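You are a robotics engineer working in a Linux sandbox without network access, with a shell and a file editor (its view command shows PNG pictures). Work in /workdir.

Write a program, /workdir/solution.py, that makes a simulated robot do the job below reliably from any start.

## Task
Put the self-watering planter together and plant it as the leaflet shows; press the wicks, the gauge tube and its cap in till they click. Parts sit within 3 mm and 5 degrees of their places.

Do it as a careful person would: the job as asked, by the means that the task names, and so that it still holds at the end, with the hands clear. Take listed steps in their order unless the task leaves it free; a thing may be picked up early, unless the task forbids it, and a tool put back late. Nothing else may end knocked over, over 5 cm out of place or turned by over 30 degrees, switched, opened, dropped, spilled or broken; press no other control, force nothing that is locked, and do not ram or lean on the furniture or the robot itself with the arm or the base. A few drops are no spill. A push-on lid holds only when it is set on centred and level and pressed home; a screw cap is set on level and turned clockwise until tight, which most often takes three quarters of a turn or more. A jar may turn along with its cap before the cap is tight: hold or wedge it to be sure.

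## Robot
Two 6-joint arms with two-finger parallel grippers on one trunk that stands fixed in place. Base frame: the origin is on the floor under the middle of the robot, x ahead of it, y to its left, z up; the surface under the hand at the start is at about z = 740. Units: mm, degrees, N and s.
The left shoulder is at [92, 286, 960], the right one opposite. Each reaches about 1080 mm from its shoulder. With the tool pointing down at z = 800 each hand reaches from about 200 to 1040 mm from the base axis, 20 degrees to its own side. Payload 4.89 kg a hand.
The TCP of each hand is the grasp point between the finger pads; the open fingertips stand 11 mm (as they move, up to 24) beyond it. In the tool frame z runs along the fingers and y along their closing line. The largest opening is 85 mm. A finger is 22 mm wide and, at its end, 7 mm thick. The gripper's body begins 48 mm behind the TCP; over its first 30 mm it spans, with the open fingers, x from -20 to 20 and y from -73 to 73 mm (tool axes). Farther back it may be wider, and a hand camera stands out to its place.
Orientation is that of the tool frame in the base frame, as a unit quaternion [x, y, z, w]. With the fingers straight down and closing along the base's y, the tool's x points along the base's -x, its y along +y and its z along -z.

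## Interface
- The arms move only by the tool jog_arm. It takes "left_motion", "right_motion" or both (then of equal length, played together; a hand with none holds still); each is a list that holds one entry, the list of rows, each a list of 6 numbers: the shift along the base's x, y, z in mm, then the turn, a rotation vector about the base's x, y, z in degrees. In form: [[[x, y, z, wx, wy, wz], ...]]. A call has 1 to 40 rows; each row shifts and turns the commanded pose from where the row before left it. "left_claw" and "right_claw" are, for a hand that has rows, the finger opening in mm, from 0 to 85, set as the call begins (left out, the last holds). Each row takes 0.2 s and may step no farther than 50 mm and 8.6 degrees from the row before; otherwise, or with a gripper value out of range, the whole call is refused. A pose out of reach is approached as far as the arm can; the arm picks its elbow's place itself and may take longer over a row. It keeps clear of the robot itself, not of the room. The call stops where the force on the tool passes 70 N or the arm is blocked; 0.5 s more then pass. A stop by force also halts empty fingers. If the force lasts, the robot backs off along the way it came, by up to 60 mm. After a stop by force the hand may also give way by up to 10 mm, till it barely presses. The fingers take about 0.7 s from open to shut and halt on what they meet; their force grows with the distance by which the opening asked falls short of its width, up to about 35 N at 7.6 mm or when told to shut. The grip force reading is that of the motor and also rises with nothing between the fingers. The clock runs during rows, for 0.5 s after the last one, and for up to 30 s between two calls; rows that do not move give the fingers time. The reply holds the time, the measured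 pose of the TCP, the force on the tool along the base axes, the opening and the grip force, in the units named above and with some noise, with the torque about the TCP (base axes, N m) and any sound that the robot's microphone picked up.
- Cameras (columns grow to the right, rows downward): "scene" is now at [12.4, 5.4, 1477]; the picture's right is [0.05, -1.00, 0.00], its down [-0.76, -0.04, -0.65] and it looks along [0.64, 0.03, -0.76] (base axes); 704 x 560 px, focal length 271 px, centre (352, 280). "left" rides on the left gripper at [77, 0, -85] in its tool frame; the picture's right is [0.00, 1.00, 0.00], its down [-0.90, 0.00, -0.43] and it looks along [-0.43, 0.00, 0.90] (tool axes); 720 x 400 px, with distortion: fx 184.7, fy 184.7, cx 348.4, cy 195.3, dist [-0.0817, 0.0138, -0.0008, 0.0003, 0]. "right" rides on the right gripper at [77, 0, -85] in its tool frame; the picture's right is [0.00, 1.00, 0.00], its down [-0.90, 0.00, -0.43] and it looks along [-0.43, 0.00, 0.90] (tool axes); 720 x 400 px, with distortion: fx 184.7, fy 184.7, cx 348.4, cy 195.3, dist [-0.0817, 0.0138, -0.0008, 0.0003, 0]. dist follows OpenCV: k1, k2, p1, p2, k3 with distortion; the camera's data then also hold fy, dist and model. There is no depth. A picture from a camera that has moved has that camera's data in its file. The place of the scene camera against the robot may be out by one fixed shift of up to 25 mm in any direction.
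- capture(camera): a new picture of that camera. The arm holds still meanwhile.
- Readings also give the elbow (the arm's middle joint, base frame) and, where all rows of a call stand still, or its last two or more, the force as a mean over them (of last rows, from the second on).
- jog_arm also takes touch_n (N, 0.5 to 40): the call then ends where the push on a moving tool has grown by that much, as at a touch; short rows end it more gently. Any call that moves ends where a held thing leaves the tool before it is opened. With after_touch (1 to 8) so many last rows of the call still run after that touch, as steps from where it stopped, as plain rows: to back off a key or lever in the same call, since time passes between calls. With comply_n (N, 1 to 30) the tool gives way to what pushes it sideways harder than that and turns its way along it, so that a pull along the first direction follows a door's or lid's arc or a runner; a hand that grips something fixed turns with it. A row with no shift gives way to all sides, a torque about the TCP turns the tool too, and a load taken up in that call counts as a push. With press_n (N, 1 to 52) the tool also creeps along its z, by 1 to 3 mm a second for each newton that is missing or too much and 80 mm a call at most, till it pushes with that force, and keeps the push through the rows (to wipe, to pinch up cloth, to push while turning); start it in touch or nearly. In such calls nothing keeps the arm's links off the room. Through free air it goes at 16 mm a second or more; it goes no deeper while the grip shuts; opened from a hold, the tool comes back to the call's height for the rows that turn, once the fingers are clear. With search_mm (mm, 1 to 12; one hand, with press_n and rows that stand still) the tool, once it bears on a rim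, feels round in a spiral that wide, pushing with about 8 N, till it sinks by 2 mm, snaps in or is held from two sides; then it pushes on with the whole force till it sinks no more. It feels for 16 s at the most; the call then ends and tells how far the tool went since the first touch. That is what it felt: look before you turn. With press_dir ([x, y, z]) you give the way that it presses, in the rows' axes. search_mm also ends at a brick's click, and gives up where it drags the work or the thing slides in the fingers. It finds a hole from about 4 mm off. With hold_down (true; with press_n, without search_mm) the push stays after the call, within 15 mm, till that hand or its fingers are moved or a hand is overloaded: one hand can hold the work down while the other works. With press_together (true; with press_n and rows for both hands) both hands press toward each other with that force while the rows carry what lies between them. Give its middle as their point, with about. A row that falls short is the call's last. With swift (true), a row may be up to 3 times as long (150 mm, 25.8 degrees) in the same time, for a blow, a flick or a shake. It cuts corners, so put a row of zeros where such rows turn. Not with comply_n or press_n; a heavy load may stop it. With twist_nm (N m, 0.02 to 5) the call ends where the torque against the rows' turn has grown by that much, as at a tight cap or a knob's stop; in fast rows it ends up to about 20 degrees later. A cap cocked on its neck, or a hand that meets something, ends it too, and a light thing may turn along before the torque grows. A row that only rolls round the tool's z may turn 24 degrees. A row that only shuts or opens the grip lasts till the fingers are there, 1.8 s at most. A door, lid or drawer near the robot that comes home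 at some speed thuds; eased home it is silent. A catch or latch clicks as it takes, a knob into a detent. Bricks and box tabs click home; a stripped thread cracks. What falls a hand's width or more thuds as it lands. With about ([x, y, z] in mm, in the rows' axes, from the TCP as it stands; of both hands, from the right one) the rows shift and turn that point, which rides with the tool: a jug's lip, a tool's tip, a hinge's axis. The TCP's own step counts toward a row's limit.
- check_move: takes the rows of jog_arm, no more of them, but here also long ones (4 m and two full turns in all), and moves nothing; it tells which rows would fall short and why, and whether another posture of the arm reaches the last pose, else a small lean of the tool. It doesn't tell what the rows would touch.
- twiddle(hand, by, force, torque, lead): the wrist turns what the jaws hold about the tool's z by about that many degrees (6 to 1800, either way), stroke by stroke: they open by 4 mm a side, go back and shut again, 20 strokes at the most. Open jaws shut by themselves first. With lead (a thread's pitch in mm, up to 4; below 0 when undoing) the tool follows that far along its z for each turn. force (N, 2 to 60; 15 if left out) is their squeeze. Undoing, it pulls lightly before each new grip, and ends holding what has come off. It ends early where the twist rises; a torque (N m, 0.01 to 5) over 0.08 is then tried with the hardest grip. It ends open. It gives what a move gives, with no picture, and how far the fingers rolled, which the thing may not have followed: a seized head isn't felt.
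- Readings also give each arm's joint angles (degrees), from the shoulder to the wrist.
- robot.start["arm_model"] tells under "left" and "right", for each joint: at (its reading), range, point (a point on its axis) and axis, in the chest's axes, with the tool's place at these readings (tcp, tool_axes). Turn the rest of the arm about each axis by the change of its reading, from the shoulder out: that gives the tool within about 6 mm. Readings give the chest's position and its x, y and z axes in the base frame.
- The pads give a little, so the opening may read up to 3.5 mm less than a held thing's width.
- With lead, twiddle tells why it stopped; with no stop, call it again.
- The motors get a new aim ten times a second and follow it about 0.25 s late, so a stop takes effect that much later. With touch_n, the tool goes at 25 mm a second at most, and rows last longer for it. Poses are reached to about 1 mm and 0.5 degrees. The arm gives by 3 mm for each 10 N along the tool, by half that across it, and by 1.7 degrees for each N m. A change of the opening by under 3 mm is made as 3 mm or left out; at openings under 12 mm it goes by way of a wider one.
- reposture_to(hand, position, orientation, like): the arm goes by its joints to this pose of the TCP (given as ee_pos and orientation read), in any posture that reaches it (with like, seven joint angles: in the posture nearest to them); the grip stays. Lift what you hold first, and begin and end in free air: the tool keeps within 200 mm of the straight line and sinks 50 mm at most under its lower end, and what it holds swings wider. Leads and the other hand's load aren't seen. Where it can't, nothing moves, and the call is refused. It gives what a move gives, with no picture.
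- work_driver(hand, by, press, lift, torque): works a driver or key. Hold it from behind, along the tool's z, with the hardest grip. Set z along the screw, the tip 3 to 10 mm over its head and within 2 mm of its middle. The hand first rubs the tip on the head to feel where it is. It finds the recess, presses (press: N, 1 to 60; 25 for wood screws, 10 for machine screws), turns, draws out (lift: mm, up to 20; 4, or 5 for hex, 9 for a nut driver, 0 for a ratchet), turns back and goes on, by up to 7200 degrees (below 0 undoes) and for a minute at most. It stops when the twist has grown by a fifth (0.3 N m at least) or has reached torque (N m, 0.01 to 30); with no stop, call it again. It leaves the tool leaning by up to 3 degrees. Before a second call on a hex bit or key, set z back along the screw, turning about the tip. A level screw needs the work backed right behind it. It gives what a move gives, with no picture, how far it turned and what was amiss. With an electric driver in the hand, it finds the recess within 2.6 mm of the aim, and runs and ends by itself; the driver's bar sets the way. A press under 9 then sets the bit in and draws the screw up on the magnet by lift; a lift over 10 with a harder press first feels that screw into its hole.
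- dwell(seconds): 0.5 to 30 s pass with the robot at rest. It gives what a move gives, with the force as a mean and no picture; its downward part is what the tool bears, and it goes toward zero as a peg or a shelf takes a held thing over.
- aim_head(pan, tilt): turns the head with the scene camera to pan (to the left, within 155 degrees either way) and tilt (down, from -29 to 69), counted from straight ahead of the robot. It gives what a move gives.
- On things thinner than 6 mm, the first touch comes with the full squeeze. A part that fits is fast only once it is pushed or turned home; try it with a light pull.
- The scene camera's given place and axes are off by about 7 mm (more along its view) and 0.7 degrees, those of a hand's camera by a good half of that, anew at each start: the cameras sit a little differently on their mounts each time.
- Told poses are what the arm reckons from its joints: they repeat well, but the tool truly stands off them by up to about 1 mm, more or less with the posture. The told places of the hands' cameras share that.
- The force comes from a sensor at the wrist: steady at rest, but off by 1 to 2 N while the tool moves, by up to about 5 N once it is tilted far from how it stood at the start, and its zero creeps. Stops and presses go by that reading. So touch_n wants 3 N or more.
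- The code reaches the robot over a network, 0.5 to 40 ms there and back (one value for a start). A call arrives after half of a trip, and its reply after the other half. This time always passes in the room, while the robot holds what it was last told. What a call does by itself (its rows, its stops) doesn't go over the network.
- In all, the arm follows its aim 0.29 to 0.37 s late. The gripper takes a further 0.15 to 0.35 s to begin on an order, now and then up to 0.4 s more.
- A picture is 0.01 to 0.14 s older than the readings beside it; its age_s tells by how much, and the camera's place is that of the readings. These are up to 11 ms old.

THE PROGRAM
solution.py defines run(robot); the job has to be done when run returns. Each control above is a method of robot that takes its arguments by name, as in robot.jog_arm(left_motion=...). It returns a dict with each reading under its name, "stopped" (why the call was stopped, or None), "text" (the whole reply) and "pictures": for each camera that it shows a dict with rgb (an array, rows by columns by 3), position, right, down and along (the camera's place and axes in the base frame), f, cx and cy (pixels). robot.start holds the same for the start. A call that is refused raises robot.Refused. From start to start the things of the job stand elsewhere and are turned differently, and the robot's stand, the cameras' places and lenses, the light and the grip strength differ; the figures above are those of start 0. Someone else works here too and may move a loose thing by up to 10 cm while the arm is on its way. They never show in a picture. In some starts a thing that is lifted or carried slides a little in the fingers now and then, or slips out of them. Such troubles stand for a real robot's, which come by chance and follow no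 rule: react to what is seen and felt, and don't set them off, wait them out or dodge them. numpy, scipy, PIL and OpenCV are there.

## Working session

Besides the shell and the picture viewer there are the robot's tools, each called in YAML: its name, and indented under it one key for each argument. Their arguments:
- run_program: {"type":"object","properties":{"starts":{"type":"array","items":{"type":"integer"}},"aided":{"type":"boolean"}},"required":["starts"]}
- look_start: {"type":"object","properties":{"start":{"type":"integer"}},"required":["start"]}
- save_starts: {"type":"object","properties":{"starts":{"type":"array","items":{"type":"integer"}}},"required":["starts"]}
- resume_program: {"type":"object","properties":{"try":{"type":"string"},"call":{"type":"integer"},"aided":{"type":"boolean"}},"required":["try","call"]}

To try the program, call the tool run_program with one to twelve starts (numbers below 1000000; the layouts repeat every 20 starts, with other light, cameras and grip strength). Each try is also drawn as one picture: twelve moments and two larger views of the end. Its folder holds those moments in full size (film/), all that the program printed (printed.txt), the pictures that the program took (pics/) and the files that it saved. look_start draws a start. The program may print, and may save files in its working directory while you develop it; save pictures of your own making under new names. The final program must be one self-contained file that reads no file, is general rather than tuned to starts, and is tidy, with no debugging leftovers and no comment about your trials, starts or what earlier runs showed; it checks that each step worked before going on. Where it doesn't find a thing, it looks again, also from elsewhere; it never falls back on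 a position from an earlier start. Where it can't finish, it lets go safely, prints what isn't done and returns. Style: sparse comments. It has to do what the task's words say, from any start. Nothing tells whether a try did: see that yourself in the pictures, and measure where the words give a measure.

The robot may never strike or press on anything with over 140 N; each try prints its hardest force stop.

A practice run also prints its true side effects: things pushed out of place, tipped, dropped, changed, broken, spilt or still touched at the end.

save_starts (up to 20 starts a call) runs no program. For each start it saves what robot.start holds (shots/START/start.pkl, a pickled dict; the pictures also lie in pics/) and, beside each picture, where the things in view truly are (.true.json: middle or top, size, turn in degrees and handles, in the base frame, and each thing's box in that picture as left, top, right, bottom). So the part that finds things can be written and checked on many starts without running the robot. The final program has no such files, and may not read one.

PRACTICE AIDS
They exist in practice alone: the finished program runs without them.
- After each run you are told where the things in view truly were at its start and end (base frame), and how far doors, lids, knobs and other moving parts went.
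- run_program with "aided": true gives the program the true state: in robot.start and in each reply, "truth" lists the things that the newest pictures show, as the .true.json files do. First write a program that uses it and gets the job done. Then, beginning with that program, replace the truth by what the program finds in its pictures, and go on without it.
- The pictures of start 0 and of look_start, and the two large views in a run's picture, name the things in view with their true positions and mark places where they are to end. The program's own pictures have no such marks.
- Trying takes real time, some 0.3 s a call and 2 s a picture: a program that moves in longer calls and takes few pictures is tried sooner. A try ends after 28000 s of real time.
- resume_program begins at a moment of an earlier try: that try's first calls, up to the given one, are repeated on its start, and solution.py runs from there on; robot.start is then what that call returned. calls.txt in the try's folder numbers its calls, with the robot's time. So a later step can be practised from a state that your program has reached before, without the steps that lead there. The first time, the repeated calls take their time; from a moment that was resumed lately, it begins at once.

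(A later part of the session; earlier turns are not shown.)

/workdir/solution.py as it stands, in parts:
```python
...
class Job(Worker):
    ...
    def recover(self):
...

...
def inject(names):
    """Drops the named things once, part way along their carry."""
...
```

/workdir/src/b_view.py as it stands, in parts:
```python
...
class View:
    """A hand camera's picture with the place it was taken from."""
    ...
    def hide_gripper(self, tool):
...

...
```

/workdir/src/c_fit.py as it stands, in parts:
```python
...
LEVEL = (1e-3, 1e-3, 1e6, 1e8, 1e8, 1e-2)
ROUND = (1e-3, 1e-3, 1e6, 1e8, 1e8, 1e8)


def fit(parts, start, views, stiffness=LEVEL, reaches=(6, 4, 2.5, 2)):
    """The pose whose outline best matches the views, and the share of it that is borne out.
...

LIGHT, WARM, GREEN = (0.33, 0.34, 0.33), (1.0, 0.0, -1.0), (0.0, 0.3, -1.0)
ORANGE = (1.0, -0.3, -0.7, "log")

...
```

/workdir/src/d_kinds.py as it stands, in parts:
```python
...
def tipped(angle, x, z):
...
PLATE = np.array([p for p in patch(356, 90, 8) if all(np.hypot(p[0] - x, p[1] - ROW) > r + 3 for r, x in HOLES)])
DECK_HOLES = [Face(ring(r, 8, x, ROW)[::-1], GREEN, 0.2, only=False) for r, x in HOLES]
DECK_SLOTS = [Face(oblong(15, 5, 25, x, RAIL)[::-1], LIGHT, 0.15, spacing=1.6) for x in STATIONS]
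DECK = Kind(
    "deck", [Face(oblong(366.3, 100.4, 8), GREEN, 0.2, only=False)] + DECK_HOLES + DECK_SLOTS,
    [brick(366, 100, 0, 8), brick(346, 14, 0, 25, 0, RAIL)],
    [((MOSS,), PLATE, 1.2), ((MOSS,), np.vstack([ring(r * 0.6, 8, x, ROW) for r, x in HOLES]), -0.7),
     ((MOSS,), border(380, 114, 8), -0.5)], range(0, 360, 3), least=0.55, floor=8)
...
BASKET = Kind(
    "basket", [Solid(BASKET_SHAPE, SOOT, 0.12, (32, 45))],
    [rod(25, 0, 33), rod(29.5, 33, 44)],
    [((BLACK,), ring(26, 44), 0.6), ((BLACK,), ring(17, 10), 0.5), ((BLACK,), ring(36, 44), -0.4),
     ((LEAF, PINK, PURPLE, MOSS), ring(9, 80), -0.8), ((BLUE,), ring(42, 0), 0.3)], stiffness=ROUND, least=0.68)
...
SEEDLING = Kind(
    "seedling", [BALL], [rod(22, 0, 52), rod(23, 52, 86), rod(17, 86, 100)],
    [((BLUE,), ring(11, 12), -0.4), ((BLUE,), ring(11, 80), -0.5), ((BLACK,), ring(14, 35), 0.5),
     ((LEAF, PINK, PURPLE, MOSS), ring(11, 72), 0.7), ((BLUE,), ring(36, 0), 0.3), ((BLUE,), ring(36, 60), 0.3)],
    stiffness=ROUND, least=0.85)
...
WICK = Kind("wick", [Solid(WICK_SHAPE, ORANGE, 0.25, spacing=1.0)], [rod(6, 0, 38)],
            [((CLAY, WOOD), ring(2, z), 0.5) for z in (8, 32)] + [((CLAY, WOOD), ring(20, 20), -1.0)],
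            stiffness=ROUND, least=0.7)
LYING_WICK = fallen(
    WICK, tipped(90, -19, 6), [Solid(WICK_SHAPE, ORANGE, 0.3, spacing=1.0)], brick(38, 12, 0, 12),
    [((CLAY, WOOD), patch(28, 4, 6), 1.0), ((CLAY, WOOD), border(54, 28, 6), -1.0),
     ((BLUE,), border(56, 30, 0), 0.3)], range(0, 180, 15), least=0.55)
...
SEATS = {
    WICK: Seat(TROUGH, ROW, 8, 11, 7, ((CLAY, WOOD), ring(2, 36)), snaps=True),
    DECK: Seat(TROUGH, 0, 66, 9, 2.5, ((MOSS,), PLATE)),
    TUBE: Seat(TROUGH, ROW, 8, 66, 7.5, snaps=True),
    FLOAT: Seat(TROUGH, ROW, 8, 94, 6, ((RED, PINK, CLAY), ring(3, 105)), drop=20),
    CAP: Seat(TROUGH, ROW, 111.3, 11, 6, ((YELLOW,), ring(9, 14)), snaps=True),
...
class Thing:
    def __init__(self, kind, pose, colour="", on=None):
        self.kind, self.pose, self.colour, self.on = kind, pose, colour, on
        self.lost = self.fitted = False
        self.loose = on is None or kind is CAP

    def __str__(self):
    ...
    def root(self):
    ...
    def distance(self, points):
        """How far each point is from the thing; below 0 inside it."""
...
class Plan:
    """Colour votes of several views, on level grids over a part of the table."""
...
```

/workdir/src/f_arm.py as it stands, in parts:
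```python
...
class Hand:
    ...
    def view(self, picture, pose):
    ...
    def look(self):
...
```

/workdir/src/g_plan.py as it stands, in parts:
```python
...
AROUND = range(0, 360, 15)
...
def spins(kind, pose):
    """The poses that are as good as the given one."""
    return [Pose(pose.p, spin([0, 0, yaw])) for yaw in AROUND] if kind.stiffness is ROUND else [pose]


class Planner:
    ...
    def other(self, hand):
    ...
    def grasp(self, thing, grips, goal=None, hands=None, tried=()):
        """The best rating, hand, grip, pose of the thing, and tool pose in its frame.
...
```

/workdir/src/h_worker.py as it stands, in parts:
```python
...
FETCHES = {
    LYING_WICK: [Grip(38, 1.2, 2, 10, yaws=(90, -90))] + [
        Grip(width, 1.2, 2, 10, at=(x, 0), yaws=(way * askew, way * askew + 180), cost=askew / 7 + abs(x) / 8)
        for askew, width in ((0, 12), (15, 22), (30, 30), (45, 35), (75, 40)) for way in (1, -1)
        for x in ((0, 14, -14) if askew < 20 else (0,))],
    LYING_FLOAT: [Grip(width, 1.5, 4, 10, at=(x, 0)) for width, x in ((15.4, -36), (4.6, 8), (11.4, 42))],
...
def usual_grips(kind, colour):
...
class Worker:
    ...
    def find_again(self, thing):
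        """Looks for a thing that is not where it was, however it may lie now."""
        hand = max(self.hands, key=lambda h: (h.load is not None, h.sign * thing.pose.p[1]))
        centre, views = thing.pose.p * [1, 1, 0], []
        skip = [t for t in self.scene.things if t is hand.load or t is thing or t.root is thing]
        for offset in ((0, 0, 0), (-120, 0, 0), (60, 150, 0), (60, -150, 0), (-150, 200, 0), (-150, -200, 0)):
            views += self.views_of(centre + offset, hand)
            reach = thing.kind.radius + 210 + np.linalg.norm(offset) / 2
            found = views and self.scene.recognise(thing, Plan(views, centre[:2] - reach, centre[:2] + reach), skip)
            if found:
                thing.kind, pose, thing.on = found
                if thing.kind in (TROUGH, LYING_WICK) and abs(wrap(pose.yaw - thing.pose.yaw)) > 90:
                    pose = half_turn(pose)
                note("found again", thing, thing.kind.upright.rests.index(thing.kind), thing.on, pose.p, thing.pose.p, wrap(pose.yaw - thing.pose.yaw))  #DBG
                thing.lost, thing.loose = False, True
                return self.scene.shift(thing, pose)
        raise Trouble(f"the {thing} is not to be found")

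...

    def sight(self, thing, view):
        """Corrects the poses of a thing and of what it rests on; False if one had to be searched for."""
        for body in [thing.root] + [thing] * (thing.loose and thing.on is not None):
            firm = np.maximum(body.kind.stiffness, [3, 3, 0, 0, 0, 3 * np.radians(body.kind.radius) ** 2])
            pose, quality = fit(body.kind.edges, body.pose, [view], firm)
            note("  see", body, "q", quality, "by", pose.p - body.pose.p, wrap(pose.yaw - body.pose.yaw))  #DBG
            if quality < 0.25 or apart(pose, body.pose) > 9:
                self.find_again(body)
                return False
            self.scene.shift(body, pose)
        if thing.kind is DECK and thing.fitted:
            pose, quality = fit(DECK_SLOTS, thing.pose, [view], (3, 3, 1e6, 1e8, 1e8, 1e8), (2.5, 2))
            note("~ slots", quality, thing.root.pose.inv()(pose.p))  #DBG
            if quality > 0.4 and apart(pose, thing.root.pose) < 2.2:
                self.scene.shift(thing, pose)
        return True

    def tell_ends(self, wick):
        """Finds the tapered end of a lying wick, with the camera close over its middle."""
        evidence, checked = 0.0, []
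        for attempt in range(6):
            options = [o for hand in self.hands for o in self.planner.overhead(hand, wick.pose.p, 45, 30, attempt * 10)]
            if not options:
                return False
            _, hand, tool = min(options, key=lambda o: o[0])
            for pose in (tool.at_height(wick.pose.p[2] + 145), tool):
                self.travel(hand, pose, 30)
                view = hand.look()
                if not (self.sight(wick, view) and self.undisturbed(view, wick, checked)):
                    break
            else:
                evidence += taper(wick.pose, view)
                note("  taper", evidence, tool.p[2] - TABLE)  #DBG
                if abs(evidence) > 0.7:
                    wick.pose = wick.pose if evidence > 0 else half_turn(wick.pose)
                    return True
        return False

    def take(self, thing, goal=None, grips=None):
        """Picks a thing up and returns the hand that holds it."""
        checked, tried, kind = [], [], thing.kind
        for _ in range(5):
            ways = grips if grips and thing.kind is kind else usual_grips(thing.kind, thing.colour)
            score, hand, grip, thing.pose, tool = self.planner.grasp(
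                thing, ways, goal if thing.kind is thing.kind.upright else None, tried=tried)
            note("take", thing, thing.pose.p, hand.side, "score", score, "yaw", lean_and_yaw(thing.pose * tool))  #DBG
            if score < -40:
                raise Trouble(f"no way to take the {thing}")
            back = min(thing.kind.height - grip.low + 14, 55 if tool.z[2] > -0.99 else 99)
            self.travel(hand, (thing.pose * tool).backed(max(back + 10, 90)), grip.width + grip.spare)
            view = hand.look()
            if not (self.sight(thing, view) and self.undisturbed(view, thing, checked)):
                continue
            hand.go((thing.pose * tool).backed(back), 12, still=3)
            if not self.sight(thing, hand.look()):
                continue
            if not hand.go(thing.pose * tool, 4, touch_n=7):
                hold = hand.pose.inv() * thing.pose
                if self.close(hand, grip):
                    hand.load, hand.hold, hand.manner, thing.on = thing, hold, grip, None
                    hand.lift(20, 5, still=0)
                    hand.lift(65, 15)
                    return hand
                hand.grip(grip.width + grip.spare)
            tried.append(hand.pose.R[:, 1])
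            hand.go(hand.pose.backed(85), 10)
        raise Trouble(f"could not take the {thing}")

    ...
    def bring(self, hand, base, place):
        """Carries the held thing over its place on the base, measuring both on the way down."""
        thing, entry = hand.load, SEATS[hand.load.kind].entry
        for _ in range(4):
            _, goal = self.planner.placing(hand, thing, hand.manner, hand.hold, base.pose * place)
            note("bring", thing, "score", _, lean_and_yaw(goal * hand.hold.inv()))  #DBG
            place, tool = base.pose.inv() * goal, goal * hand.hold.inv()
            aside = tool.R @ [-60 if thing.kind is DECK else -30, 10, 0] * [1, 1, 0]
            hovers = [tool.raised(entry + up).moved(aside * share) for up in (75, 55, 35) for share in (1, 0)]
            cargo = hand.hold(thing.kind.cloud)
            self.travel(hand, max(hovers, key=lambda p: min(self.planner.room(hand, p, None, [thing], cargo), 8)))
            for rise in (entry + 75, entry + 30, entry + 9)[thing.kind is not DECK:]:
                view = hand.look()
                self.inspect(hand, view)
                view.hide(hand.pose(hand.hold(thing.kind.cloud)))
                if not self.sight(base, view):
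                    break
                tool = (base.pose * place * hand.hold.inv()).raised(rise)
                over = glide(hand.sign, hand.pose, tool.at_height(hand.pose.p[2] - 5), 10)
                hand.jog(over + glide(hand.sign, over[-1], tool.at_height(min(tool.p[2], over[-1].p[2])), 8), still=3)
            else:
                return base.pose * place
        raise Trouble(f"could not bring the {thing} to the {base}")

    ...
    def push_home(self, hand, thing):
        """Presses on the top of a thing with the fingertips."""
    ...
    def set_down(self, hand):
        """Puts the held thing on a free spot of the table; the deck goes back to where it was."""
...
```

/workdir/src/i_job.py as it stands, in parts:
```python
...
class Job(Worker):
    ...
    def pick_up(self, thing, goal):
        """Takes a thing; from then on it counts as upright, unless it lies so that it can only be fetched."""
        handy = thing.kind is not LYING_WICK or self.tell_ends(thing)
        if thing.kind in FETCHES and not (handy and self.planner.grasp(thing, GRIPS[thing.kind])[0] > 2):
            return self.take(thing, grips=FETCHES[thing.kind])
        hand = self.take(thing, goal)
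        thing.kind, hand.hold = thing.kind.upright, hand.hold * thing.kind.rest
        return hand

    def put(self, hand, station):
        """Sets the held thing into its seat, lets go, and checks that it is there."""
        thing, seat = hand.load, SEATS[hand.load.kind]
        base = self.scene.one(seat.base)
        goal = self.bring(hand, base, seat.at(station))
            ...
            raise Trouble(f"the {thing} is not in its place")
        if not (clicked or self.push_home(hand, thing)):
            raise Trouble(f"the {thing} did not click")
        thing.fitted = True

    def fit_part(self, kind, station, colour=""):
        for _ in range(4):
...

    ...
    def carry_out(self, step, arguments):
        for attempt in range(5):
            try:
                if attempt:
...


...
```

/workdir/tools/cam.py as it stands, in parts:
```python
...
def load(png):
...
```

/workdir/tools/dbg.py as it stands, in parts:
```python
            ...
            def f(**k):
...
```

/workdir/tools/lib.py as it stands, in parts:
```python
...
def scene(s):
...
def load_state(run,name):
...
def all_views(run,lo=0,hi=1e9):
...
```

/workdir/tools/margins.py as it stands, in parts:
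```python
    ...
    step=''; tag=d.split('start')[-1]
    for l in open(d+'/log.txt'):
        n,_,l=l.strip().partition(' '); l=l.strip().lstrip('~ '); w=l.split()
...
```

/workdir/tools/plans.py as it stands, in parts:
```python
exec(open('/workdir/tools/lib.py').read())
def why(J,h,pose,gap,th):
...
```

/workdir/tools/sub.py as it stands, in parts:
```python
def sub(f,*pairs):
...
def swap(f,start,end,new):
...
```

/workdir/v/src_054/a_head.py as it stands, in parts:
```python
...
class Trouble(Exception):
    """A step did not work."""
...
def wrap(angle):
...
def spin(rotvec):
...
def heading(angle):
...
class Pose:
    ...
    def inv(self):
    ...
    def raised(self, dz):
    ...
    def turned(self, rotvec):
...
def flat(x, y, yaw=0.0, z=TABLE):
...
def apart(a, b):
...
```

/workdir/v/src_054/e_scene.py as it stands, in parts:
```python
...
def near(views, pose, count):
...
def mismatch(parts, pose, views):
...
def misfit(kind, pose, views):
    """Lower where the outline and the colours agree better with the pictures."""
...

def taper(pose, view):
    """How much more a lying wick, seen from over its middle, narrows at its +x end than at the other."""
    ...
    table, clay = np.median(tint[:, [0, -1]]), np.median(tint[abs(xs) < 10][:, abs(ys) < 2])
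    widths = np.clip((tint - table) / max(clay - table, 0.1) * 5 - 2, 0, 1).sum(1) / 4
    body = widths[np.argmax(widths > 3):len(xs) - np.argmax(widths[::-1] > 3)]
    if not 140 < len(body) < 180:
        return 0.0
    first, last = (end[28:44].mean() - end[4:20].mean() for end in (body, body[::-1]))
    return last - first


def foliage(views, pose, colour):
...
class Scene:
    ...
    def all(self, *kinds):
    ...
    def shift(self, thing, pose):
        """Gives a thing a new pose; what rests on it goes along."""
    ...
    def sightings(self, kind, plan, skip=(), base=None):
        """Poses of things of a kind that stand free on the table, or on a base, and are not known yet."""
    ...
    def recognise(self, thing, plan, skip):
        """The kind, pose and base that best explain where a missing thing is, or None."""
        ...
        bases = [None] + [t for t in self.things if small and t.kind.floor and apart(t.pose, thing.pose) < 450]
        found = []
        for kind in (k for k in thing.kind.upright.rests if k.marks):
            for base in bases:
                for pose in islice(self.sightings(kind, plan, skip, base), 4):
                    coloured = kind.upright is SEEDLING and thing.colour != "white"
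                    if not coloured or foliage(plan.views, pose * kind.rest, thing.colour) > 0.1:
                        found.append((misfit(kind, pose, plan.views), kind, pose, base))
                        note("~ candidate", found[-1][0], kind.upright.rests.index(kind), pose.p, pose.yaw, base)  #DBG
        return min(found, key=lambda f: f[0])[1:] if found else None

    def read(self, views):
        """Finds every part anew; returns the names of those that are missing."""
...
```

```bash
cd /workdir && export OMP_NUM_THREADS=1 && cat > /tmp/e.py <<'EOF'
exec(open('/workdir/tools/sub.py').read())
sub('c_fit.py','(1.0, 0.0, -1.0), (0.0, 0.3, -1.0)\n','(1.0, 0.0, -1.0), (-0.4, 1.0, -0.6)\n',
'ROUND = (1e-3, 1e-3, 1e6, 1e8, 1e8, 1e8)\n','ROUND = (1e-3, 1e-3, 1e6, 1e8, 1e8, 1e8)\nFREE = (1e-2,) * 6\n')
sub('d_kinds.py','GREEN, 0.2,','GREEN, 0.08,')
sub('e_scene.py','''    widths = np.clip((tint - table) / max(clay - table, 0.1) * 5 - 2, 0, 1).sum(1) / 4
    body = widths[np.argmax(widths > 3):len(xs) - np.argmax(widths[::-1] > 3)]
    if not 140 < len(body) < 180:
        return 0.0
''','''    cover = np.clip((tint - table) / max(clay - table, 0.1) * 5 - 2, 0, 1)
    widths = sum(np.minimum.accumulate(side, 1).sum(1) for side in (cover[:, 36:], cover[:, 35::-1])) / 4
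    body = widths[96 - np.argmax(widths[95::-1] < 3):96 + np.argmax(widths[96:] < 3)]
    if not 140 < len(body) < 180 or body.max() > np.median(body) + 0.8:
        return 0.0
''','''def taper(pose, view):''','''def settle(kind, pose, views):
    """The pose of a thing that may lean on something, if that fits much better than lying level."""
    views = near(views, pose, 5)
    starts = [pose.raised(8).turned(heading(way) * lean) for way in range(0, 360, 60) for lean in (15, 35)]
    fits = [fit(kind.edges, start, views, FREE, (8, 6, 4, 2.5, 2))[0] for start in starts]
    best = min(fits, key=lambda p: mismatch(kind.edges, p, views))
    if kind.upright.stiffness is ROUND:
        best = min((best * kind.rest * flat(0, 0, a, 0) * kind.rest.inv() for a in range(0, 360, 3)),
                   key=lambda p: round(p.tilt, 1))
    better = mismatch(kind.edges, best, views) < mismatch(kind.edges, pose, views) - 0.15
    return best if better and best.tilt < 50 and -8 < best.p[2] - pose.p[2] < 45 else pose


def taper(pose, view):''',
'''                    coloured = kind.upright''','''                    pose = settle(kind, pose, plan.views) if small else pose
                    coloured = kind.upright''',
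'pose.p, pose.yaw, base)  #DBG','pose.p, pose.yaw, pose.tilt, base)  #DBG')
sub('g_plan.py','''    return [Pose(pose.p, spin([0, 0, yaw])) for yaw in AROUND] if''','''    return [pose * flat(0, 0, yaw - pose.yaw, 0) for yaw in AROUND] if''')
swap('h_worker.py','    def sight(','    def tell_ends','''    def sight(self, thing, view, checked):
        """Corrects the poses of a thing and of what it rests on; False if one had to be searched for."""
        standing = [t for t in self.scene.things if not t.lost and all(t is not hand.load for hand in self.hands)]
        for body in [thing.root] + [thing] * (thing.loose and thing.on is not None):
            view.screens = [t for t in standing if t is not body and t is not body.on]
            firm = np.maximum(body.kind.stiffness, [3, 3, 1e6, 1e8, 1e8, 3 * np.radians(body.kind.radius) ** 2])
            pose, quality = fit(body.kind.edges, body.pose, [view], firm)
            note("  see", body, "q", quality, "by", pose.p - body.pose.p, wrap(pose.yaw - body.pose.yaw))  #DBG
            if quality > 0.25 and apart(pose, body.pose) < 9:
                self.scene.shift(body, pose)
            elif body not in checked:
                checked.append(body)
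                self.find_again(body)
                return False
        if thing.kind is DECK and thing.fitted:
            view.screens.remove(thing)
            pose, quality = fit(DECK_SLOTS, thing.pose, [view], (3, 3, 1e6, 1e8, 1e8, 1e8), (2.5, 2))
            note("~ slots", quality, thing.root.pose.inv()(pose.p))  #DBG
            if quality > 0.4 and apart(pose, thing.root.pose) < 2.2:
                self.scene.shift(thing, pose)
        view.screens = []
        return True

''')
sub('h_worker.py','self.sight(wick, view)','self.sight(wick, view, checked)','self.sight(thing, view)','self.sight(thing, view, checked)',
'self.sight(thing, hand.look())','self.sight(thing, hand.look(), checked)','self.sight(base, view)','self.sight(base, view, checked)',
'''        thing, entry = hand.load, SEATS[hand.load.kind].entry
''','''        thing, entry, checked = hand.load, SEATS[hand.load.kind].entry, []
''',
'''            ways = grips if grips and thing.kind is kind else usual_grips(thing.kind, thing.colour)
            score, hand, grip, thing.pose, tool = self.planner.grasp(
                thing, ways, goal if thing.kind is thing.kind.upright else None, tried=tried)
''','''            if thing.kind is not kind:
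                raise Trouble(f"the {thing} lies otherwise than it did")
            score, hand, grip, thing.pose, tool = self.planner.grasp(
                thing, grips or usual_grips(kind, thing.colour), goal if kind is kind.upright else None, tried=tried)
''',
'''            tried.append(hand.pose.R[:, 1])
''','''            tried.append(hand.pose.R[:, 1])
            checked = [t for t in checked if t is not thing]
''','thing.pose.p, wrap(pose.yaw - thing.pose.yaw))  #DBG','thing.pose.p, wrap(pose.yaw - thing.pose.yaw), pose.tilt)  #DBG')
sub('i_job.py','''        handy = thing.kind is not LYING_WICK or self.tell_ends(thing)
''','''        handy = thing.pose.tilt < 6 and (thing.kind is not LYING_WICK or self.tell_ends(thing))
''','''        if not (clicked or self.push_home(hand, thing)):
''','''        if not (clicked or self.push_home(hand, thing)):
            if thing.kind is WICK:
                self.lay_down(self.take(thing))
''','''    def fit_part(''','''    def lay_down(self, hand):
        """Tips a held wick over on the table, so that its ends can be told apart anew."""
        wick, hand.hold = hand.load, hand.hold * tipped(35, 0, -3)
        self.set_down(hand)
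        wick.lost = True

    def fit_part(''','for attempt in range(5):\n            try:','for attempt in range(8):\n            try:')
EOF
python /tmp/e.py; cat > /tmp/b.py <<'EOF'
exec(open('/workdir/tools/lib.py').read())
import re
out=[]
for d in sorted(glob.glob('/workdir/runs/05[45]*')):
    L=[l.split() for l in open(d+'/log.txt') if ' taper ' in l]; ns={int(l[0]):float(l[2]) for l in L}
    for v in all_views(d.split('/')[-1],min(ns),max(ns)):
        if v.n in ns:
            w=min((t for t in v.things if t.kind is LYING_WICK),key=lambda t:apart(t.pose,v.lens)); p,_=fit(w.kind.edges,w.pose,[v],(3,3,1e6,1e8,1e8,.5))
            t=taper(p,v); out.append(t*np.sign(ns[v.n]))
            if out[-1]<.8: print(d[-3:],v.n,ns[v.n],round(t,2),end='; ')
print('\n',len(out),np.percentile(out,[5,50,100]))
V=list(all_views('055_start128',424,431)); J=load_state('055_start128','basket_4'); S=J.scene
b=[t for t in S.things if t.kind is BASKET and t.on is None][0]; b.lost=True
def note(*a): print(*a)
t=time.time(); k,p,base=S.recognise(b,Plan(V,b.pose.p[:2]-240,b.pose.p[:2]+240),[b]); print(BASKET.rests.index(k),p.p,p.tilt,(p*k.rest)([0,0,22]),time.time()-t)
b.kind,b.pose,b.lost=k,p,False; print(J.planner.grasp(b,FETCHES[k])[0])
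EOF
python /tmp/b.py
```

```text
134 130 0.7 0.69; 134 158 0.78 0.78; 135 197 -2.41 0.0; 
 65 [0.86 1.24 1.69]
~ candidate -0.07465268700191718 0 [794.09 239.66 740.  ] -3.0590251972406093e-10 0.0 None
~ candidate -0.008762765856932031 1 [784.65 244.36 756.19] 134.89431006309115 13.835098629701934 None
0 [794.09 239.66 740.  ] 0.0 [794.09 239.66 762.  ] 2.4085853099823Traceback (most recent call last):
  File "/tmp/b.py", line 16, in <module>
    b.kind,b.pose,b.lost=k,p,False; print(J.planner.grasp(b,FETCHES[k])[0])
                                                            ~~~~~~~^^^
KeyError: <__main__.Kind object at 0x7ff8db578a70>
```

```bash
cd /workdir && export OMP_NUM_THREADS=1 && cat > /tmp/b.py <<'EOF'
exec(open('/workdir/tools/lib.py').read())
V=list(all_views('055_start128',424,431)); print(len(V))
for k in BASKET.rests:
    for yaw in ([0] if k.stiffness is ROUND else range(0,360,90)):
        g=flat(794,240,yaw); p,q=fit(k.edges,g,V,k.stiffness); s=settle(k,p,V)
        print(BASKET.rests.index(k),yaw,'level',round(q,2),round(mismatch(k.edges,p,V),2),round(misfit(k,p,V),2),'settled',round(mismatch(k.edges,s,V),2),round(misfit(k,s,V),2),(s*k.rest)([0,0,22]),round((s*k.rest).tilt))
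EOF
python /tmp/b.py
```

```text
3
0 0 level 0.42 0.65 -0.07 settled 0.65 -0.07 [794.08 239.64 762.  ] 0
1 0 level 0.29 0.77 -0.08 settled 0.77 -0.08 [789.31 238.67 766.11] 75
1 90 level 0.29 0.8 0.03 settled 0.8 0.03 [794.49 236.62 766.11] 76
1 180 level 0.26 0.82 0.13 settled 0.82 0.13 [796.79 237.81 766.11] 76
1 270 level 0.22 0.83 0.05 settled 0.83 0.05 [794.24 243.64 766.11] 75
2 0 level 0.21 0.84 0.12 settled 0.4 -0.39 [794.81 237.81 770.51] 157
```

```bash
cd /workdir && export OMP_NUM_THREADS=1 && cat > /tmp/e.py <<'EOF'
exec(open('/workdir/tools/sub.py').read())
swap('e_scene.py','        found = []\n        for kind in (k for k','        return min(found','''        rests, found = [kind for kind in thing.kind.upright.rests if kind.marks], []
        for base in bases:
            spots = [(kind, pose) for kind in rests for pose in islice(self.sightings(kind, plan, skip, base), 4)]
            spots += [(other, pose) for kind, pose in spots for other in rests
                      if other is not kind and other.stiffness is ROUND]
            for kind, pose in spots:
                pose = settle(kind, pose, plan.views) if small else pose
                coloured = kind.upright is SEEDLING and thing.colour != "white"
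                if not coloured or foliage(plan.views, pose * kind.rest, thing.colour) > 0.1:
                    found.append((misfit(kind, pose, plan.views), kind, pose, base))
                    note("~ candidate", found[-1][0], kind.upright.rests.index(kind), pose.p, pose.yaw, pose.tilt, base)  #DBG
''')
EOF
python /tmp/e.py; cat > /tmp/b.py <<'EOF'
exec(open('/workdir/tools/lib.py').read())
import re
# every logged re-find, replayed
for d in sorted(glob.glob('/workdir/runs/0'+sys.argv[1]+'*')):
    run=d.split('/')[-1]
    for l in open(d+'/log.txt'):
        m=re.match(r'(\d+) found again (.*?) (\d) (.*?) \[(.*?)\] \[(.*?)\]',l)
        if not m or 'trough' in m[2]: continue
        n=int(m[1]); V=list(all_views(run,n-5,n))
        if len(V)<3: continue
        S=Scene(); S.things=V[-1].things; old=np.array(m[6].split(),float); new=np.array(m[5].split(),float)
        t=min((t for t in S.things if str(t)==m[2]),key=lambda t:np.linalg.norm(t.pose.p-old)); t.lost=True
        r=S.recognise(t,Plan(V,old[:2]-260,old[:2]+260),[t])
        if not r or r[0].upright.rests.index(r[0])!=int(m[3]) or np.linalg.norm(r[1].p-new)>2 or r[1].tilt>1:
            print(run,n,m[2],m[3],new,'->',r and (r[0].upright.rests.index(r[0]),r[1].p,round(r[1].tilt),str(r[2])))
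        else: print('.',end='')
EOF
(python /tmp/b.py '5[0-3]' > /tmp/o1 & python /tmp/b.py '5[45]' > /tmp/o2; wait); cat /tmp/o1 /tmp/o2 | cut -c1-150
```

```text
......052_start8 402 basket 2 [516.1 383.7 740. ] -> (1, array([513.78, 373.7 , 740.  ]), 0, 'None')
.052_start8 470 basket 1 [705.6 386.4 740. ] -> (1, array([704.1 , 377.58, 740.  ]), 0, 'None')
.052_start8 495 basket 0 [703.1 380.2 740. ] -> (1, array([704.56, 375.83, 740.  ]), 0, 'None')
.052_start8 518 basket 1 [705.4 371.  740. ] -> (1, array([706.1 , 369.66, 737.47]), 3, 'None')
.053_start8 383 basket 0 [606.8 232.3 740. ] -> (0, array([607.99, 231.93, 738.7 ]), 2, 'None')
.....054_start103 166 wick 1 [397.5 201.4 740. ] -> (1, array([397.32, 201.54, 740.3 ]), 2, 'None')
.054_start105 179 wick 1 [490.2 170.3 740. ] -> (1, array([489.98, 170.29, 740.44]), 1, 'None')
.055_start120 69 basket 0 [690.1 363.  740. ] -> (0, array([691.19, 364.16, 739.57]), 2, 'None')
.....055_start128 431 basket 0 [794.3 239.7 740. ] -> (2, array([798.19, 245.62, 750.31]), 23, 'None')
055_start128 449 basket 1 [794.6 237.7 740. ] -> (2, array([797.73, 247.44, 751.41]), 22, 'None')
055_start128 459 basket 2 [799.3 245.1 740. ] -> (2, array([797.84, 247.54, 750.89]), 22, 'None')
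055_start128 469 basket 1 [795.2 237.8 740. ] -> (2, array([797.96, 247.67, 750.91]), 23, 'None')
055_start128 477 basket 1 [795.2 238.3 740. ] -> (2, array([797.96, 247.49, 750.88]), 22, 'None')
055_start128 485 basket 1 [794.6 238.3 740. ] -> (2, array([798.02, 248.2 , 751.33]), 23, 'None')
055_start128 493 basket 1 [794.9 238.  740. ] -> (2, array([798.  , 247.57, 750.45]), 23, 'None')
055_start128 501 basket 1 [794.6 238.  740. ] -> (2, array([797.96, 247.75, 750.57]), 23, 'None')
055_start128 509 basket 0 [793.7 241.6 740. ] -> (2, array([798.11, 247.61, 750.63]), 23, 'None')
055_start128 525 basket 1 [793.8 240.9 740. ] -> (2, array([797.23, 250.56, 751.07]), 23, 'None')
055_start128 533 basket 0 [792.6 244.8 740. ] -> (2, array([797.47, 250.62, 751.76]), 23, 'None')
055_start128 551 basket 1 [792.6 243.2 740. ] -> (2, array([797.18, 252.69, 751.11]), 24, 'None')
...055_start133 336 basket 0 [543.5  20.6 740. ] -> (0, array([543.16,  23.29, 738.53]), 4, 'None')
.055_start134 154 wick 1 [508.7 198.7 740. ] -> (1, array([508.44, 198.1 , 740.67]), 6, 'None')
055_start135 83 wick 1 [432.7 166.  740. ] -> (1, array([432.56, 166.07, 739.56]), 3, 'None')
.
```

```bash
cd /workdir && sed -i 's/better and best.tilt < 50 and/better and 9 < best.tilt < 50 and/' src/e_scene.py && python tools/build.py from=055_start128/basket_4 until=basket_4
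```

```text
call 415
```

resume_program:
  try: "055_start128"
  call: 415
  aided: true

```text
start 128: the program ran to its end; ended at 945 s after 53 calls; force stops 0; side effects: none; picture: runs/056_start128/film.png
truly, at the start (base frame, mm): stoneware trough middle [702.0, 21.0, 777.0], turned -92.0 degrees; planter deck middle [835.0, 11.0, 752.0], turned -89.0 degrees; gauge float middle [820.0, 354.0, 799.0], turned 173.0 degrees; mesh basket middle [496.0, 293.0, 762.0], turned -128.0 degrees; green shamrock seedling middle [971.0, -243.0, 790.0], turned -157.0 degrees; green plant label middle [842.0, -328.0, 769.0], turned -92.0 degrees; mesh basket middle [495.0, 87.0, 762.0], turned -97.0 degrees; pink cyclamen seedling middle [583.0, -187.0, 792.0], turned -95.0 degrees; pink plant label middle [886.0, -329.0, 769.0], turned -92.0 degrees; mesh basket middle [710.0, 267.0, 762.0], turned 177.0 degrees; purple shamrock seedling middle [650.0, -299.0, 790.0], turned -80.0 degrees; purple plant label middle [889.0, -249.0, 769.0], turned -92.0 degrees; mesh basket middle [705.0, 355.0, 762.0], turned 93.0 degrees; white cyclamen seedling middle [751.0, -363.0, 792.0], turned -14.0 degrees; white plant label middle [845.0, -248.0, 769.0], turned -92.0 degrees; clay wick middle [878.0, 423.0, 764.0], turned 173.0 degrees
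truly, at the end (base frame, mm): stoneware trough middle [702.0, 21.0, 777.0], turned -92.0 degrees; planter deck middle [703.0, 21.0, 818.0], turned -92.0 degrees; mesh basket middle [715.0, 10.0, 805.0], turned -173.0 degrees; green shamrock seedling middle [971.0, -243.0, 790.0], turned -157.0 degrees; green plant label middle [842.0, -328.0, 769.0], turned -92.0 degrees; mesh basket middle [717.0, 85.0, 805.0], turned -119.0 degrees; pink cyclamen seedling middle [583.0, -187.0, 792.0], turned -95.0 degrees; pink plant label middle [886.0, -329.0, 769.0], turned -92.0 degrees; mesh basket middle [712.0, -63.0, 805.0], turned 20.0 degrees; purple shamrock seedling middle [650.0, -299.0, 790.0], turned -80.0 degrees; purple plant label middle [889.0, -249.0, 769.0], turned -92.0 degrees; mesh basket middle [721.0, 159.0, 805.0], turned 81.0 degrees; white cyclamen seedling middle [751.0, -363.0, 792.0], turned -14.0 degrees; white plant label middle [845.0, -248.0, 769.0], turned -92.0 degrees; clay wick middle [711.0, -63.0, 767.0], turned 27.0 degrees; gauge tube middle [708.0, -129.0, 806.0], turned 118.0 degrees
Trouble: the basket slipped out of the fingers.
```

```bash
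cd /workdir && grep -v ' ~ ' runs/056_start128/log.txt | grep -v ' see ' | cut -c1-140 | head -30
```

```text
415 == basket 4
415 take basket [711.8 266.3 740.0] left score 9.48 yaw [-0.0 -0.0 0.0] 45.00
421   gap 57.60 force [-0.1 -0.2 0.8]
423    ! stopped in row 7 (left hand): the held thing left the tool; the commanded pose is now the measured one stopped in row 7 (left hand)
423 TROUBLE the basket slipped out of the fingers
431 found again basket 2 None [602.1 299.3 740.0] [710.7 267.2 825.0] -45.00 0.00
431 take basket [602.1 299.3 740.0] left score 2.59 yaw [11.6 -43.5 0.0] 15.00
437   gap 47.20 force [-1.3 -0.3 -0.7]
441    T held basket [-0.2 1.4 1.9] tilt 90 yaw 172.97
441   held basket q 1.00 [0.5 -0.3 -0.3] [0.0 0.9 -0.0] gap 47.20
444   meet 0.65 [0.7 -0.3 -1.1]
446   meet 0.83 [-0.3 -0.0 0.1]
449   gap 57.90 force [-0.7 0.2 -0.8]
453 bring basket score 5.86 [-32.3 -31.4 0.0] 134.63
455   held basket q 0.30 [-1.6 0.3 -0.3] [-0.0 -3.9 0.0] gap 57.30
457   held basket q 0.23 [-1.7 0.3 -0.3] [-0.0 -3.8 0.0] gap 57.30
459   over [-0.2 0.3 36.8] [0.0 -0.1 -0.1] [0.6 0.6 1.4]
460    ! stopped in row 40 (right hand): the force on the tool changed by as much as was asked; the commanded pose now lies on the row's lin
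460   lower [0.0 0.3 0.6] -0.02 [0.5 1.1 1.8]
464 badge 0.43
464 == end
```

```bash
cd /workdir && cat >> tools/dbg.py <<'EOF'

def lose(name,call):
    """For resuming right after a drop."""
    global resume; real=resume
    def resume(job,steps):
        start=job.hands[0].robot.start; steps=real(job,steps); CALLS[0]=call
        for h in job.hands: h.read(start)
        t=min((t for t in job.scene.things if str(t)==name and not t.fitted),key=lambda t:min(apart(t.pose,h.pose) for h in job.hands)); t.lost=True; t.on=None
        job.recover(); return steps
EOF
python tools/build.py from=055_start128/basket_4 until=basket_4 && echo "lose('basket',423)" >> solution.py
```

```text
call 415
```

resume_program:
  try: "055_start128"
  call: 423
  aided: true

```text
start 128: the program ran to its end; ended at 1575 s after 346 calls; force stops 0; side effects: none; picture: runs/057_start128/film.png
truly, at the start (base frame, mm): stoneware trough middle [702.0, 21.0, 777.0], turned -92.0 degrees; planter deck middle [835.0, 11.0, 752.0], turned -89.0 degrees; gauge float middle [820.0, 354.0, 799.0], turned 173.0 degrees; mesh basket middle [496.0, 293.0, 762.0], turned -128.0 degrees; green shamrock seedling middle [971.0, -243.0, 790.0], turned -157.0 degrees; green plant label middle [842.0, -328.0, 769.0], turned -92.0 degrees; mesh basket middle [495.0, 87.0, 762.0], turned -97.0 degrees; pink cyclamen seedling middle [583.0, -187.0, 792.0], turned -95.0 degrees; pink plant label middle [886.0, -329.0, 769.0], turned -92.0 degrees; mesh basket middle [710.0, 267.0, 762.0], turned 177.0 degrees; purple shamrock seedling middle [650.0, -299.0, 790.0], turned -80.0 degrees; purple plant label middle [889.0, -249.0, 769.0], turned -92.0 degrees; mesh basket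 middle [705.0, 355.0, 762.0], turned 93.0 degrees; white cyclamen seedling middle [751.0, -363.0, 792.0], turned -14.0 degrees; white plant label middle [845.0, -248.0, 769.0], turned -92.0 degrees; clay wick middle [878.0, 423.0, 764.0], turned 173.0 degrees
truly, at the end (base frame, mm): stoneware trough middle [702.0, 21.0, 777.0], turned -92.0 degrees; planter deck middle [703.0, 21.0, 818.0], turned -92.0 degrees; mesh basket middle [715.0, 10.0, 805.0], turned -173.0 degrees; green shamrock seedling middle [971.0, -243.0, 790.0], turned -157.0 degrees; green plant label middle [842.0, -328.0, 769.0], turned -92.0 degrees; mesh basket middle [717.0, 85.0, 805.0], turned -119.0 degrees; pink cyclamen seedling middle [583.0, -187.0, 792.0], turned -95.0 degrees; pink plant label middle [886.0, -329.0, 769.0], turned -92.0 degrees; mesh basket middle [710.0, 267.0, 762.0], turned -177.0 degrees; purple shamrock seedling middle [650.0, -299.0, 790.0], turned -80.0 degrees; purple plant label middle [889.0, -249.0, 769.0], turned -92.0 degrees; mesh basket middle [721.0, 159.0, 805.0], turned 81.0 degrees; white cyclamen seedling middle [751.0, -363.0, 792.0], turned -14.0 degrees; white plant label middle [845.0, -248.0, 769.0], turned -92.0 degrees; gauge cap middle [708.0, -129.0, 860.0], turned 147.0 degrees
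Trouble: could not take the basket.
Trouble: could not take the basket.
Trouble: could not take the basket.
Trouble: could not take the basket.
Trouble: could not take the basket.
Trouble: could not take the basket.
Trouble: could not take the basket.
Trouble: could not take the basket.
Not done: basket 4
```

```bash
cd /workdir && grep -v ' ~ ' runs/057_start128/log.txt | grep -v ' see \| over \| held ' | cut -c1-130 | head -24
```

```text
431 found again basket 2 None [714.1 267.2 768.9] [711.8 266.3 740.0] -2.59 16.67
431 == basket 4
431 take basket [714.1 267.2 768.9] left score 13.45 yaw [5.5 -15.7 0.0] 45.83
433    T off basket [708.1 265.1 790.0] [1.9 1.9 -28.0] tilt 0
437   gap 40.80 force [-0.5 -0.2 -0.1]
439 take basket [713.8 267.7 768.9] left score 13.36 yaw [5.5 -15.7 0.0] -61.00
445   gap 40.80 force [-0.6 -0.4 -0.1]
447 take basket [713.4 267.5 768.7] left score 13.12 yaw [5.5 -15.7 0.0] 75.40
453   gap 40.80 force [-0.6 -0.3 -0.2]
455 take basket [713.6 267.7 768.8] left score 9.50 yaw [5.5 -15.7 0.0] -31.13
461   gap 40.80 force [-0.4 -0.1 -0.1]
463 take basket [713.6 267.1 768.7] left score 7.82 yaw [2.1 -4.2 0.0] 16.29
469   gap 40.80 force [-0.2 -0.0 0.2]
471 TROUBLE could not take the basket
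473 take basket [713.8 267.0 768.8] left score 13.46 yaw [5.5 -15.7 0.0] 45.13
479   gap 40.80 force [-0.6 -0.2 -0.1]
481 take basket [713.7 267.6 768.8] left score 13.36 yaw [5.5 -15.7 0.0] -60.98
487   gap 40.80 force [-0.4 -0.1 0.1]
489 take basket [713.4 267.6 768.7] left score 13.12 yaw [5.5 -15.7 0.0] 75.41
495   gap 40.80 force [-0.6 -0.2 0.0]
497 take basket [713.7 267.7 768.8] left score 9.54 yaw [5.5 -15.7 0.0] -31.13
503   gap 40.80 force [-0.8 -0.3 -0.0]
505 take basket [713.7 267.1 768.8] left score 7.86 yaw [2.1 -4.2 0.0] 16.29
511   gap 40.80 force [-0.4 -0.5 0.2]
```

```bash
cd /workdir && export OMP_NUM_THREADS=1 && cat > /tmp/e.py <<'EOF'
exec(open('/workdir/tools/sub.py').read())
swap('e_scene.py','def settle(','def taper(','''def settle(kind, pose, views, props):
    """The pose of a thing that leans on one of the props, if that fits much better than lying level."""
    views = near(views, pose, 5)
    best = (mismatch(kind.edges, pose, views) - 0.15, pose)
    for start in (pose.raised(8).turned(heading(way) * lean) for way in range(0, 360, 60) for lean in (15, 35)):
        leaning, _ = fit(kind.edges, start, views, FREE, (8, 6, 4, 2.5, 2))
        if kind.upright.stiffness is ROUND:
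            leaning = min((leaning * kind.rest * flat(0, 0, a, 0) * kind.rest.inv() for a in range(0, 360, 3)),
                          key=lambda p: round(p.tilt, 1))
        cloud = (leaning * kind.rest)(kind.upright.cloud)
        raised = cloud[cloud[:, 2] > cloud[:, 2].min() + 4]
        propped = len(raised) and any(abs(t.distance(raised).min()) < 6 for t in props)
        if propped and 9 < leaning.tilt < 50 and abs(cloud[:, 2].min() - pose.p[2]) < 6:
            best = min(best, (mismatch(kind.edges, leaning, views), leaning), key=lambda f: f[0])
    return best[1]


''')
sub('e_scene.py','pose = settle(kind, pose, plan.views) if small else pose','pose = settle(kind, pose, plan.views, props) if small else pose',
'''        rests, found = [kind for kind in thing.kind.upright.rests if kind.marks], []
''','''        rests, found = [kind for kind in thing.kind.upright.rests if kind.marks], []
        props = [t for t in self.things if t not in skip and not t.lost]
''','found.append((misfit(kind, pose, plan.views), kind, pose, base))','found.append((misfit(kind, pose, plan.views) + 0.3 * thing.mistaken.count(kind), kind, pose, base))')
sub('d_kinds.py','''        self.lost = self.fitted = False
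''','''        self.lost = self.fitted = False
        self.mistaken = []
''')
sub('h_worker.py','''        raise Trouble(f"could not take the {thing}")''','''        thing.lost = thing.loose
        thing.mistaken.append(kind)
        raise Trouble(f"could not take the {thing}")''','''        checked, tried, kind = [], [], thing.kind
        for _ in range(5):''','''        checked, tried, kind = [], [], thing.kind
        for _ in range(4):''')
EOF
python /tmp/e.py; cat >> /tmp/b.py <<'EOF'
EOF
(python /tmp/b.py '5[0-367]' > /tmp/o1 & python /tmp/b.py '5[45]' > /tmp/o2; wait); cat /tmp/o1 /tmp/o2 | cut -c1-130 | sed 's/array//' | awk 'NR<9 || NR%4==0'
```

```text
......052_start8 402 basket 2 [516.1 383.7 740. ] -> (1, ([513.78, 373.7 , 740.  ]), 0, 'None')
.052_start8 470 basket 1 [705.6 386.4 740. ] -> (1, ([704.1 , 377.58, 740.  ]), 0, 'None')
.052_start8 495 basket 0 [703.1 380.2 740. ] -> (1, ([704.56, 375.83, 740.  ]), 0, 'None')
.......057_start128 431 basket 2 [714.1 267.2 768.9] -> (0, ([711.97, 266.34, 740.  ]), 0, 'None')
.............055_start128 431 basket 0 [794.3 239.7 740. ] -> (2, ([798.19, 245.62, 750.31]), 23, 'None')
055_start128 449 basket 1 [794.6 237.7 740. ] -> (2, ([797.73, 247.44, 751.41]), 22, 'None')
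055_start128 459 basket 2 [799.3 245.1 740. ] -> (2, ([797.84, 247.54, 750.89]), 22, 'None')
055_start128 469 basket 1 [795.2 237.8 740. ] -> (2, ([797.96, 247.67, 750.91]), 23, 'None')
055_start128 501 basket 1 [794.6 238.  740. ] -> (2, ([797.96, 247.75, 750.57]), 23, 'None')
055_start128 551 basket 1 [792.6 243.2 740. ] -> (2, ([797.18, 252.69, 751.11]), 24, 'None')
```

```bash
cd /workdir && python tools/build.py from=055_start135/wick_4 until=cap && cat >> solution.py <<'EOF'
_t=taper; _n=[0]
def taper(p,v):
    r=_t(p,v)
    if abs(r)>.7 and not _n[0]: _n[0]=1; note('FLIP'); return -r
    return r
inject([('deck',0.15,1),('cap',0.45,3)])
EOF
```

```text
call 192
```

resume_program:
  try: "055_start135"
  call: 192
  aided: true

```text
start 135: the program ran to its end; ended at 2243 s after 1134 calls; force stops 0; side effects: none; picture: runs/058_start135/film.png
truly, at the start (base frame, mm): stoneware trough middle [703.0, 51.0, 777.0], turned -93.0 degrees; planter deck middle [845.0, 58.0, 752.0], turned -89.0 degrees; gauge float middle [825.0, 395.0, 799.0], turned 180.0 degrees; mesh basket middle [561.0, 203.0, 762.0], turned 33.0 degrees; green shamrock seedling middle [761.0, -208.0, 790.0], turned 115.0 degrees; green plant label middle [844.0, -291.0, 769.0], turned -106.0 degrees; mesh basket middle [528.0, 378.0, 762.0], turned -143.0 degrees; pink cyclamen seedling middle [529.0, -6.0, 792.0], turned -178.0 degrees; pink plant label middle [886.0, -303.0, 769.0], turned -106.0 degrees; mesh basket middle [698.0, 348.0, 762.0], turned -177.0 degrees; purple shamrock seedling middle [536.0, -202.0, 790.0], turned -60.0 degrees; purple plant label middle [908.0, -226.0, 769.0], turned -106.0 degrees; mesh basket middle [664.0,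 453.0, 762.0], turned -173.0 degrees; white cyclamen seedling middle [629.0, -246.0, 792.0], turned 177.0 degrees; white plant label middle [866.0, -214.0, 769.0], turned -106.0 degrees; clay wick middle [830.0, 284.0, 746.0], turned -51.0 degrees
truly, at the end (base frame, mm): stoneware trough middle [703.0, 51.0, 777.0], turned -93.0 degrees; planter deck middle [703.0, 51.0, 818.0], turned -93.0 degrees; gauge float middle [707.0, -100.0, 802.0], turned 140.0 degrees; mesh basket middle [561.0, 203.0, 762.0], turned 33.0 degrees; green shamrock seedling middle [761.0, -208.0, 790.0], turned 115.0 degrees; green plant label middle [844.0, -291.0, 769.0], turned -106.0 degrees; mesh basket middle [528.0, 378.0, 762.0], turned -143.0 degrees; pink cyclamen seedling middle [529.0, -6.0, 792.0], turned -178.0 degrees; pink plant label middle [886.0, -303.0, 769.0], turned -106.0 degrees; mesh basket middle [698.0, 348.0, 762.0], turned -177.0 degrees; purple shamrock seedling middle [536.0, -202.0, 790.0], turned -60.0 degrees; purple plant label middle [908.0, -226.0, 769.0], turned -106.0 degrees; mesh basket middle [664.0, 453.0, 762.0], turned -173.0 degrees; white cyclamen seedling middle [629.0, -246.0, 792.0], turned 177.0 degrees; white plant label middle [866.0, -214.0, 769.0], turned -106.0 degrees; clay wick middle [723.0, 188.0, 767.0], turned -32.0 degrees
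Trouble: the wick did not click.
Trouble: injected.
Trouble: injected.
Trouble: the cap does not go in.
Trouble: the cap does not go in.
Trouble: the cap does not go in.
Trouble: the cap does not go in.
Trouble: the cap does not go in.
Trouble: the cap does not go in.
Trouble: the cap does not go in.
Not done: cap
```

```bash
cd /workdir && N=40 python tools/odd.py 058 | cut -c1-130
```

```text
# 058_start135 calls 1326 snap 28 57 16 23 27 Trouble: the wick did not click.
Trouble: injected.
Trouble: injected.
Trouble: the cap does not go in.
Trouble: the cap does not go in.
Trouble: the cap does n
   [wick 4] 197 taper 0.00 45.00
   201 taper 0.00 45.00
   205 taper 0.00 70.00
   209 taper 0.00 45.00
   213 taper 0.00 45.00
   217 taper 0.00 70.00
   237 found again wick 1 None [430.7 229.3 740] [431 230 740] -0.71 0.00
   241 FLIP
   241 take wick [431.3 229.2 740] left score 13.92 yaw [0 0 0] -15.68
   279 press False -0.18 [-3.2 -3.2 28.9]
   287 push [-0.1 -0.2 -0.2] [-0.2 -0.1 1.8]
   301 press False 4.31 [-7.3 -3 57.2]
   303 take wick [709.6 -33.3 748] left score 13.61 yaw [0 0 0] -15.00
   318 TROUBLE the wick did not click
   326 found again wick 1 None [412.8 213 740] [431 230 740] -1.69 0.00
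   330 take wick [413.3 213.4 740] left score 13.37 yaw [0 0 0] 43.13
   359 lower [0.4 -0.3 2.3] -0.29 [-0.4 -0.3 2.5]
   [deck] 379 ! None heard: thud
   380 INJECT deck [844.1 57.4 846]
   380 TROUBLE injected
   388 found again deck 0 None [852.7 56.2 740] [844.1 57.4 846] -0.24 0.00
   388 take deck [852.7 56.2 740] left score 13.82 yaw [0 0 0] 0.90
   [tube] 434 press False -2.30 [0.1 1 23.3]
   441 push [-0.6 0.2 -2] [-0.2 1 1.5]
   [cap] 482 ! None heard: thud
   483 INJECT cap [785.5 141.4 885.3]
   483 TROUBLE injected
   491 found again cap 0 None [796.9 118.5 740] [785.5 141.4 885.3] 12.79 0.00
   491 take cap [796.9 118.5 740] left score 7.81 yaw [0 0 0] -0.00
   509 lower [0.1 0.1 11.8] 0.30 [-0.2 1.2 0.6]
   512 lower [1.4 -0.1 12] -0.29 [-0.1 1.3 1]
   518 lower [0.1 -1.3 11.8] -0.43 [-0.1 1.4 0]
   530 lower [1.4 -2.5 11.9] 0.04 [-0.2 1.1 0.4]
   615 TROUBLE the cap does not go in
   732 TROUBLE the cap does not go in
   849 TROUBLE the cap does not go in
   966 TROUBLE the cap does not go in
   1083 TROUBLE the cap does not go in
   1200 TROUBLE the cap does not go in
   1317 TROUBLE the cap does not go in
```

```bash
cd /workdir && export OMP_NUM_THREADS=1 && cat > tools/surveys.py <<'EOF'
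"""surveys.py RUN..: replays Scene.read on logged surveys"""
exec(open('/workdir/tools/lib.py').read())
for run in sys.argv[1:]:
  for d in sorted(glob.glob(f'/workdir/runs/{run}*')):
    A=pickle.load(open(d+'/views.pkl','rb'))[:16]; F=[f for f in sorted(glob.glob(d+'/pics/*.png'),key=lambda f:int(os.path.basename(f).split('_')[0])) if '/000_' not in f][:16]; V=[]
    for r,f in zip(A,F):
        p=json.load(open(f[:-4]+'.json')); p['rgb']=np.array(Image.open(f).convert('RGB')); T=Pose(*r['pose']); v=View(p,T*Pose(*r['mount']),84.6,r['white']); v.hide_gripper(T); V.append(v)
    S=Scene(); miss=S.read(V); old=load_state(d.split('/')[-1],'wick_1').scene
    e=max((min(apart(t.pose,o.pose)+abs(wrap(t.pose.yaw-o.pose.yaw))*(t.kind.radius>70)*3 for o in old.all(t.kind)),str(t)) for t in S.things)
    print(d[-3:],miss or '',round(e[0],1),e[1],end=' | ')
EOF
(python tools/surveys.py 054 055_start120 055_start124 > /tmp/o1 & python tools/surveys.py 055_start12[6-9] 055_start13 > /tmp/o2; wait); cat /tmp/o1 /tmp/o2; python tools/build.py; cp -r src v/src_059
```

```text
101  0.2 deck | 102  0.3 deck | 103  0.1 deck | 105  0.2 deck | 111  0.1 deck | 116  0.5 deck | 120  0.3 deck | 124  0.1 deck | 126  0.1 deck | 127  0.1 deck | 128  0.6 deck | 129  0.1 deck | 130  0.1 deck | 133  0.2 deck | 134  0.1 deck | 135  0.1 deck | 137  0.2 deck | 
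```

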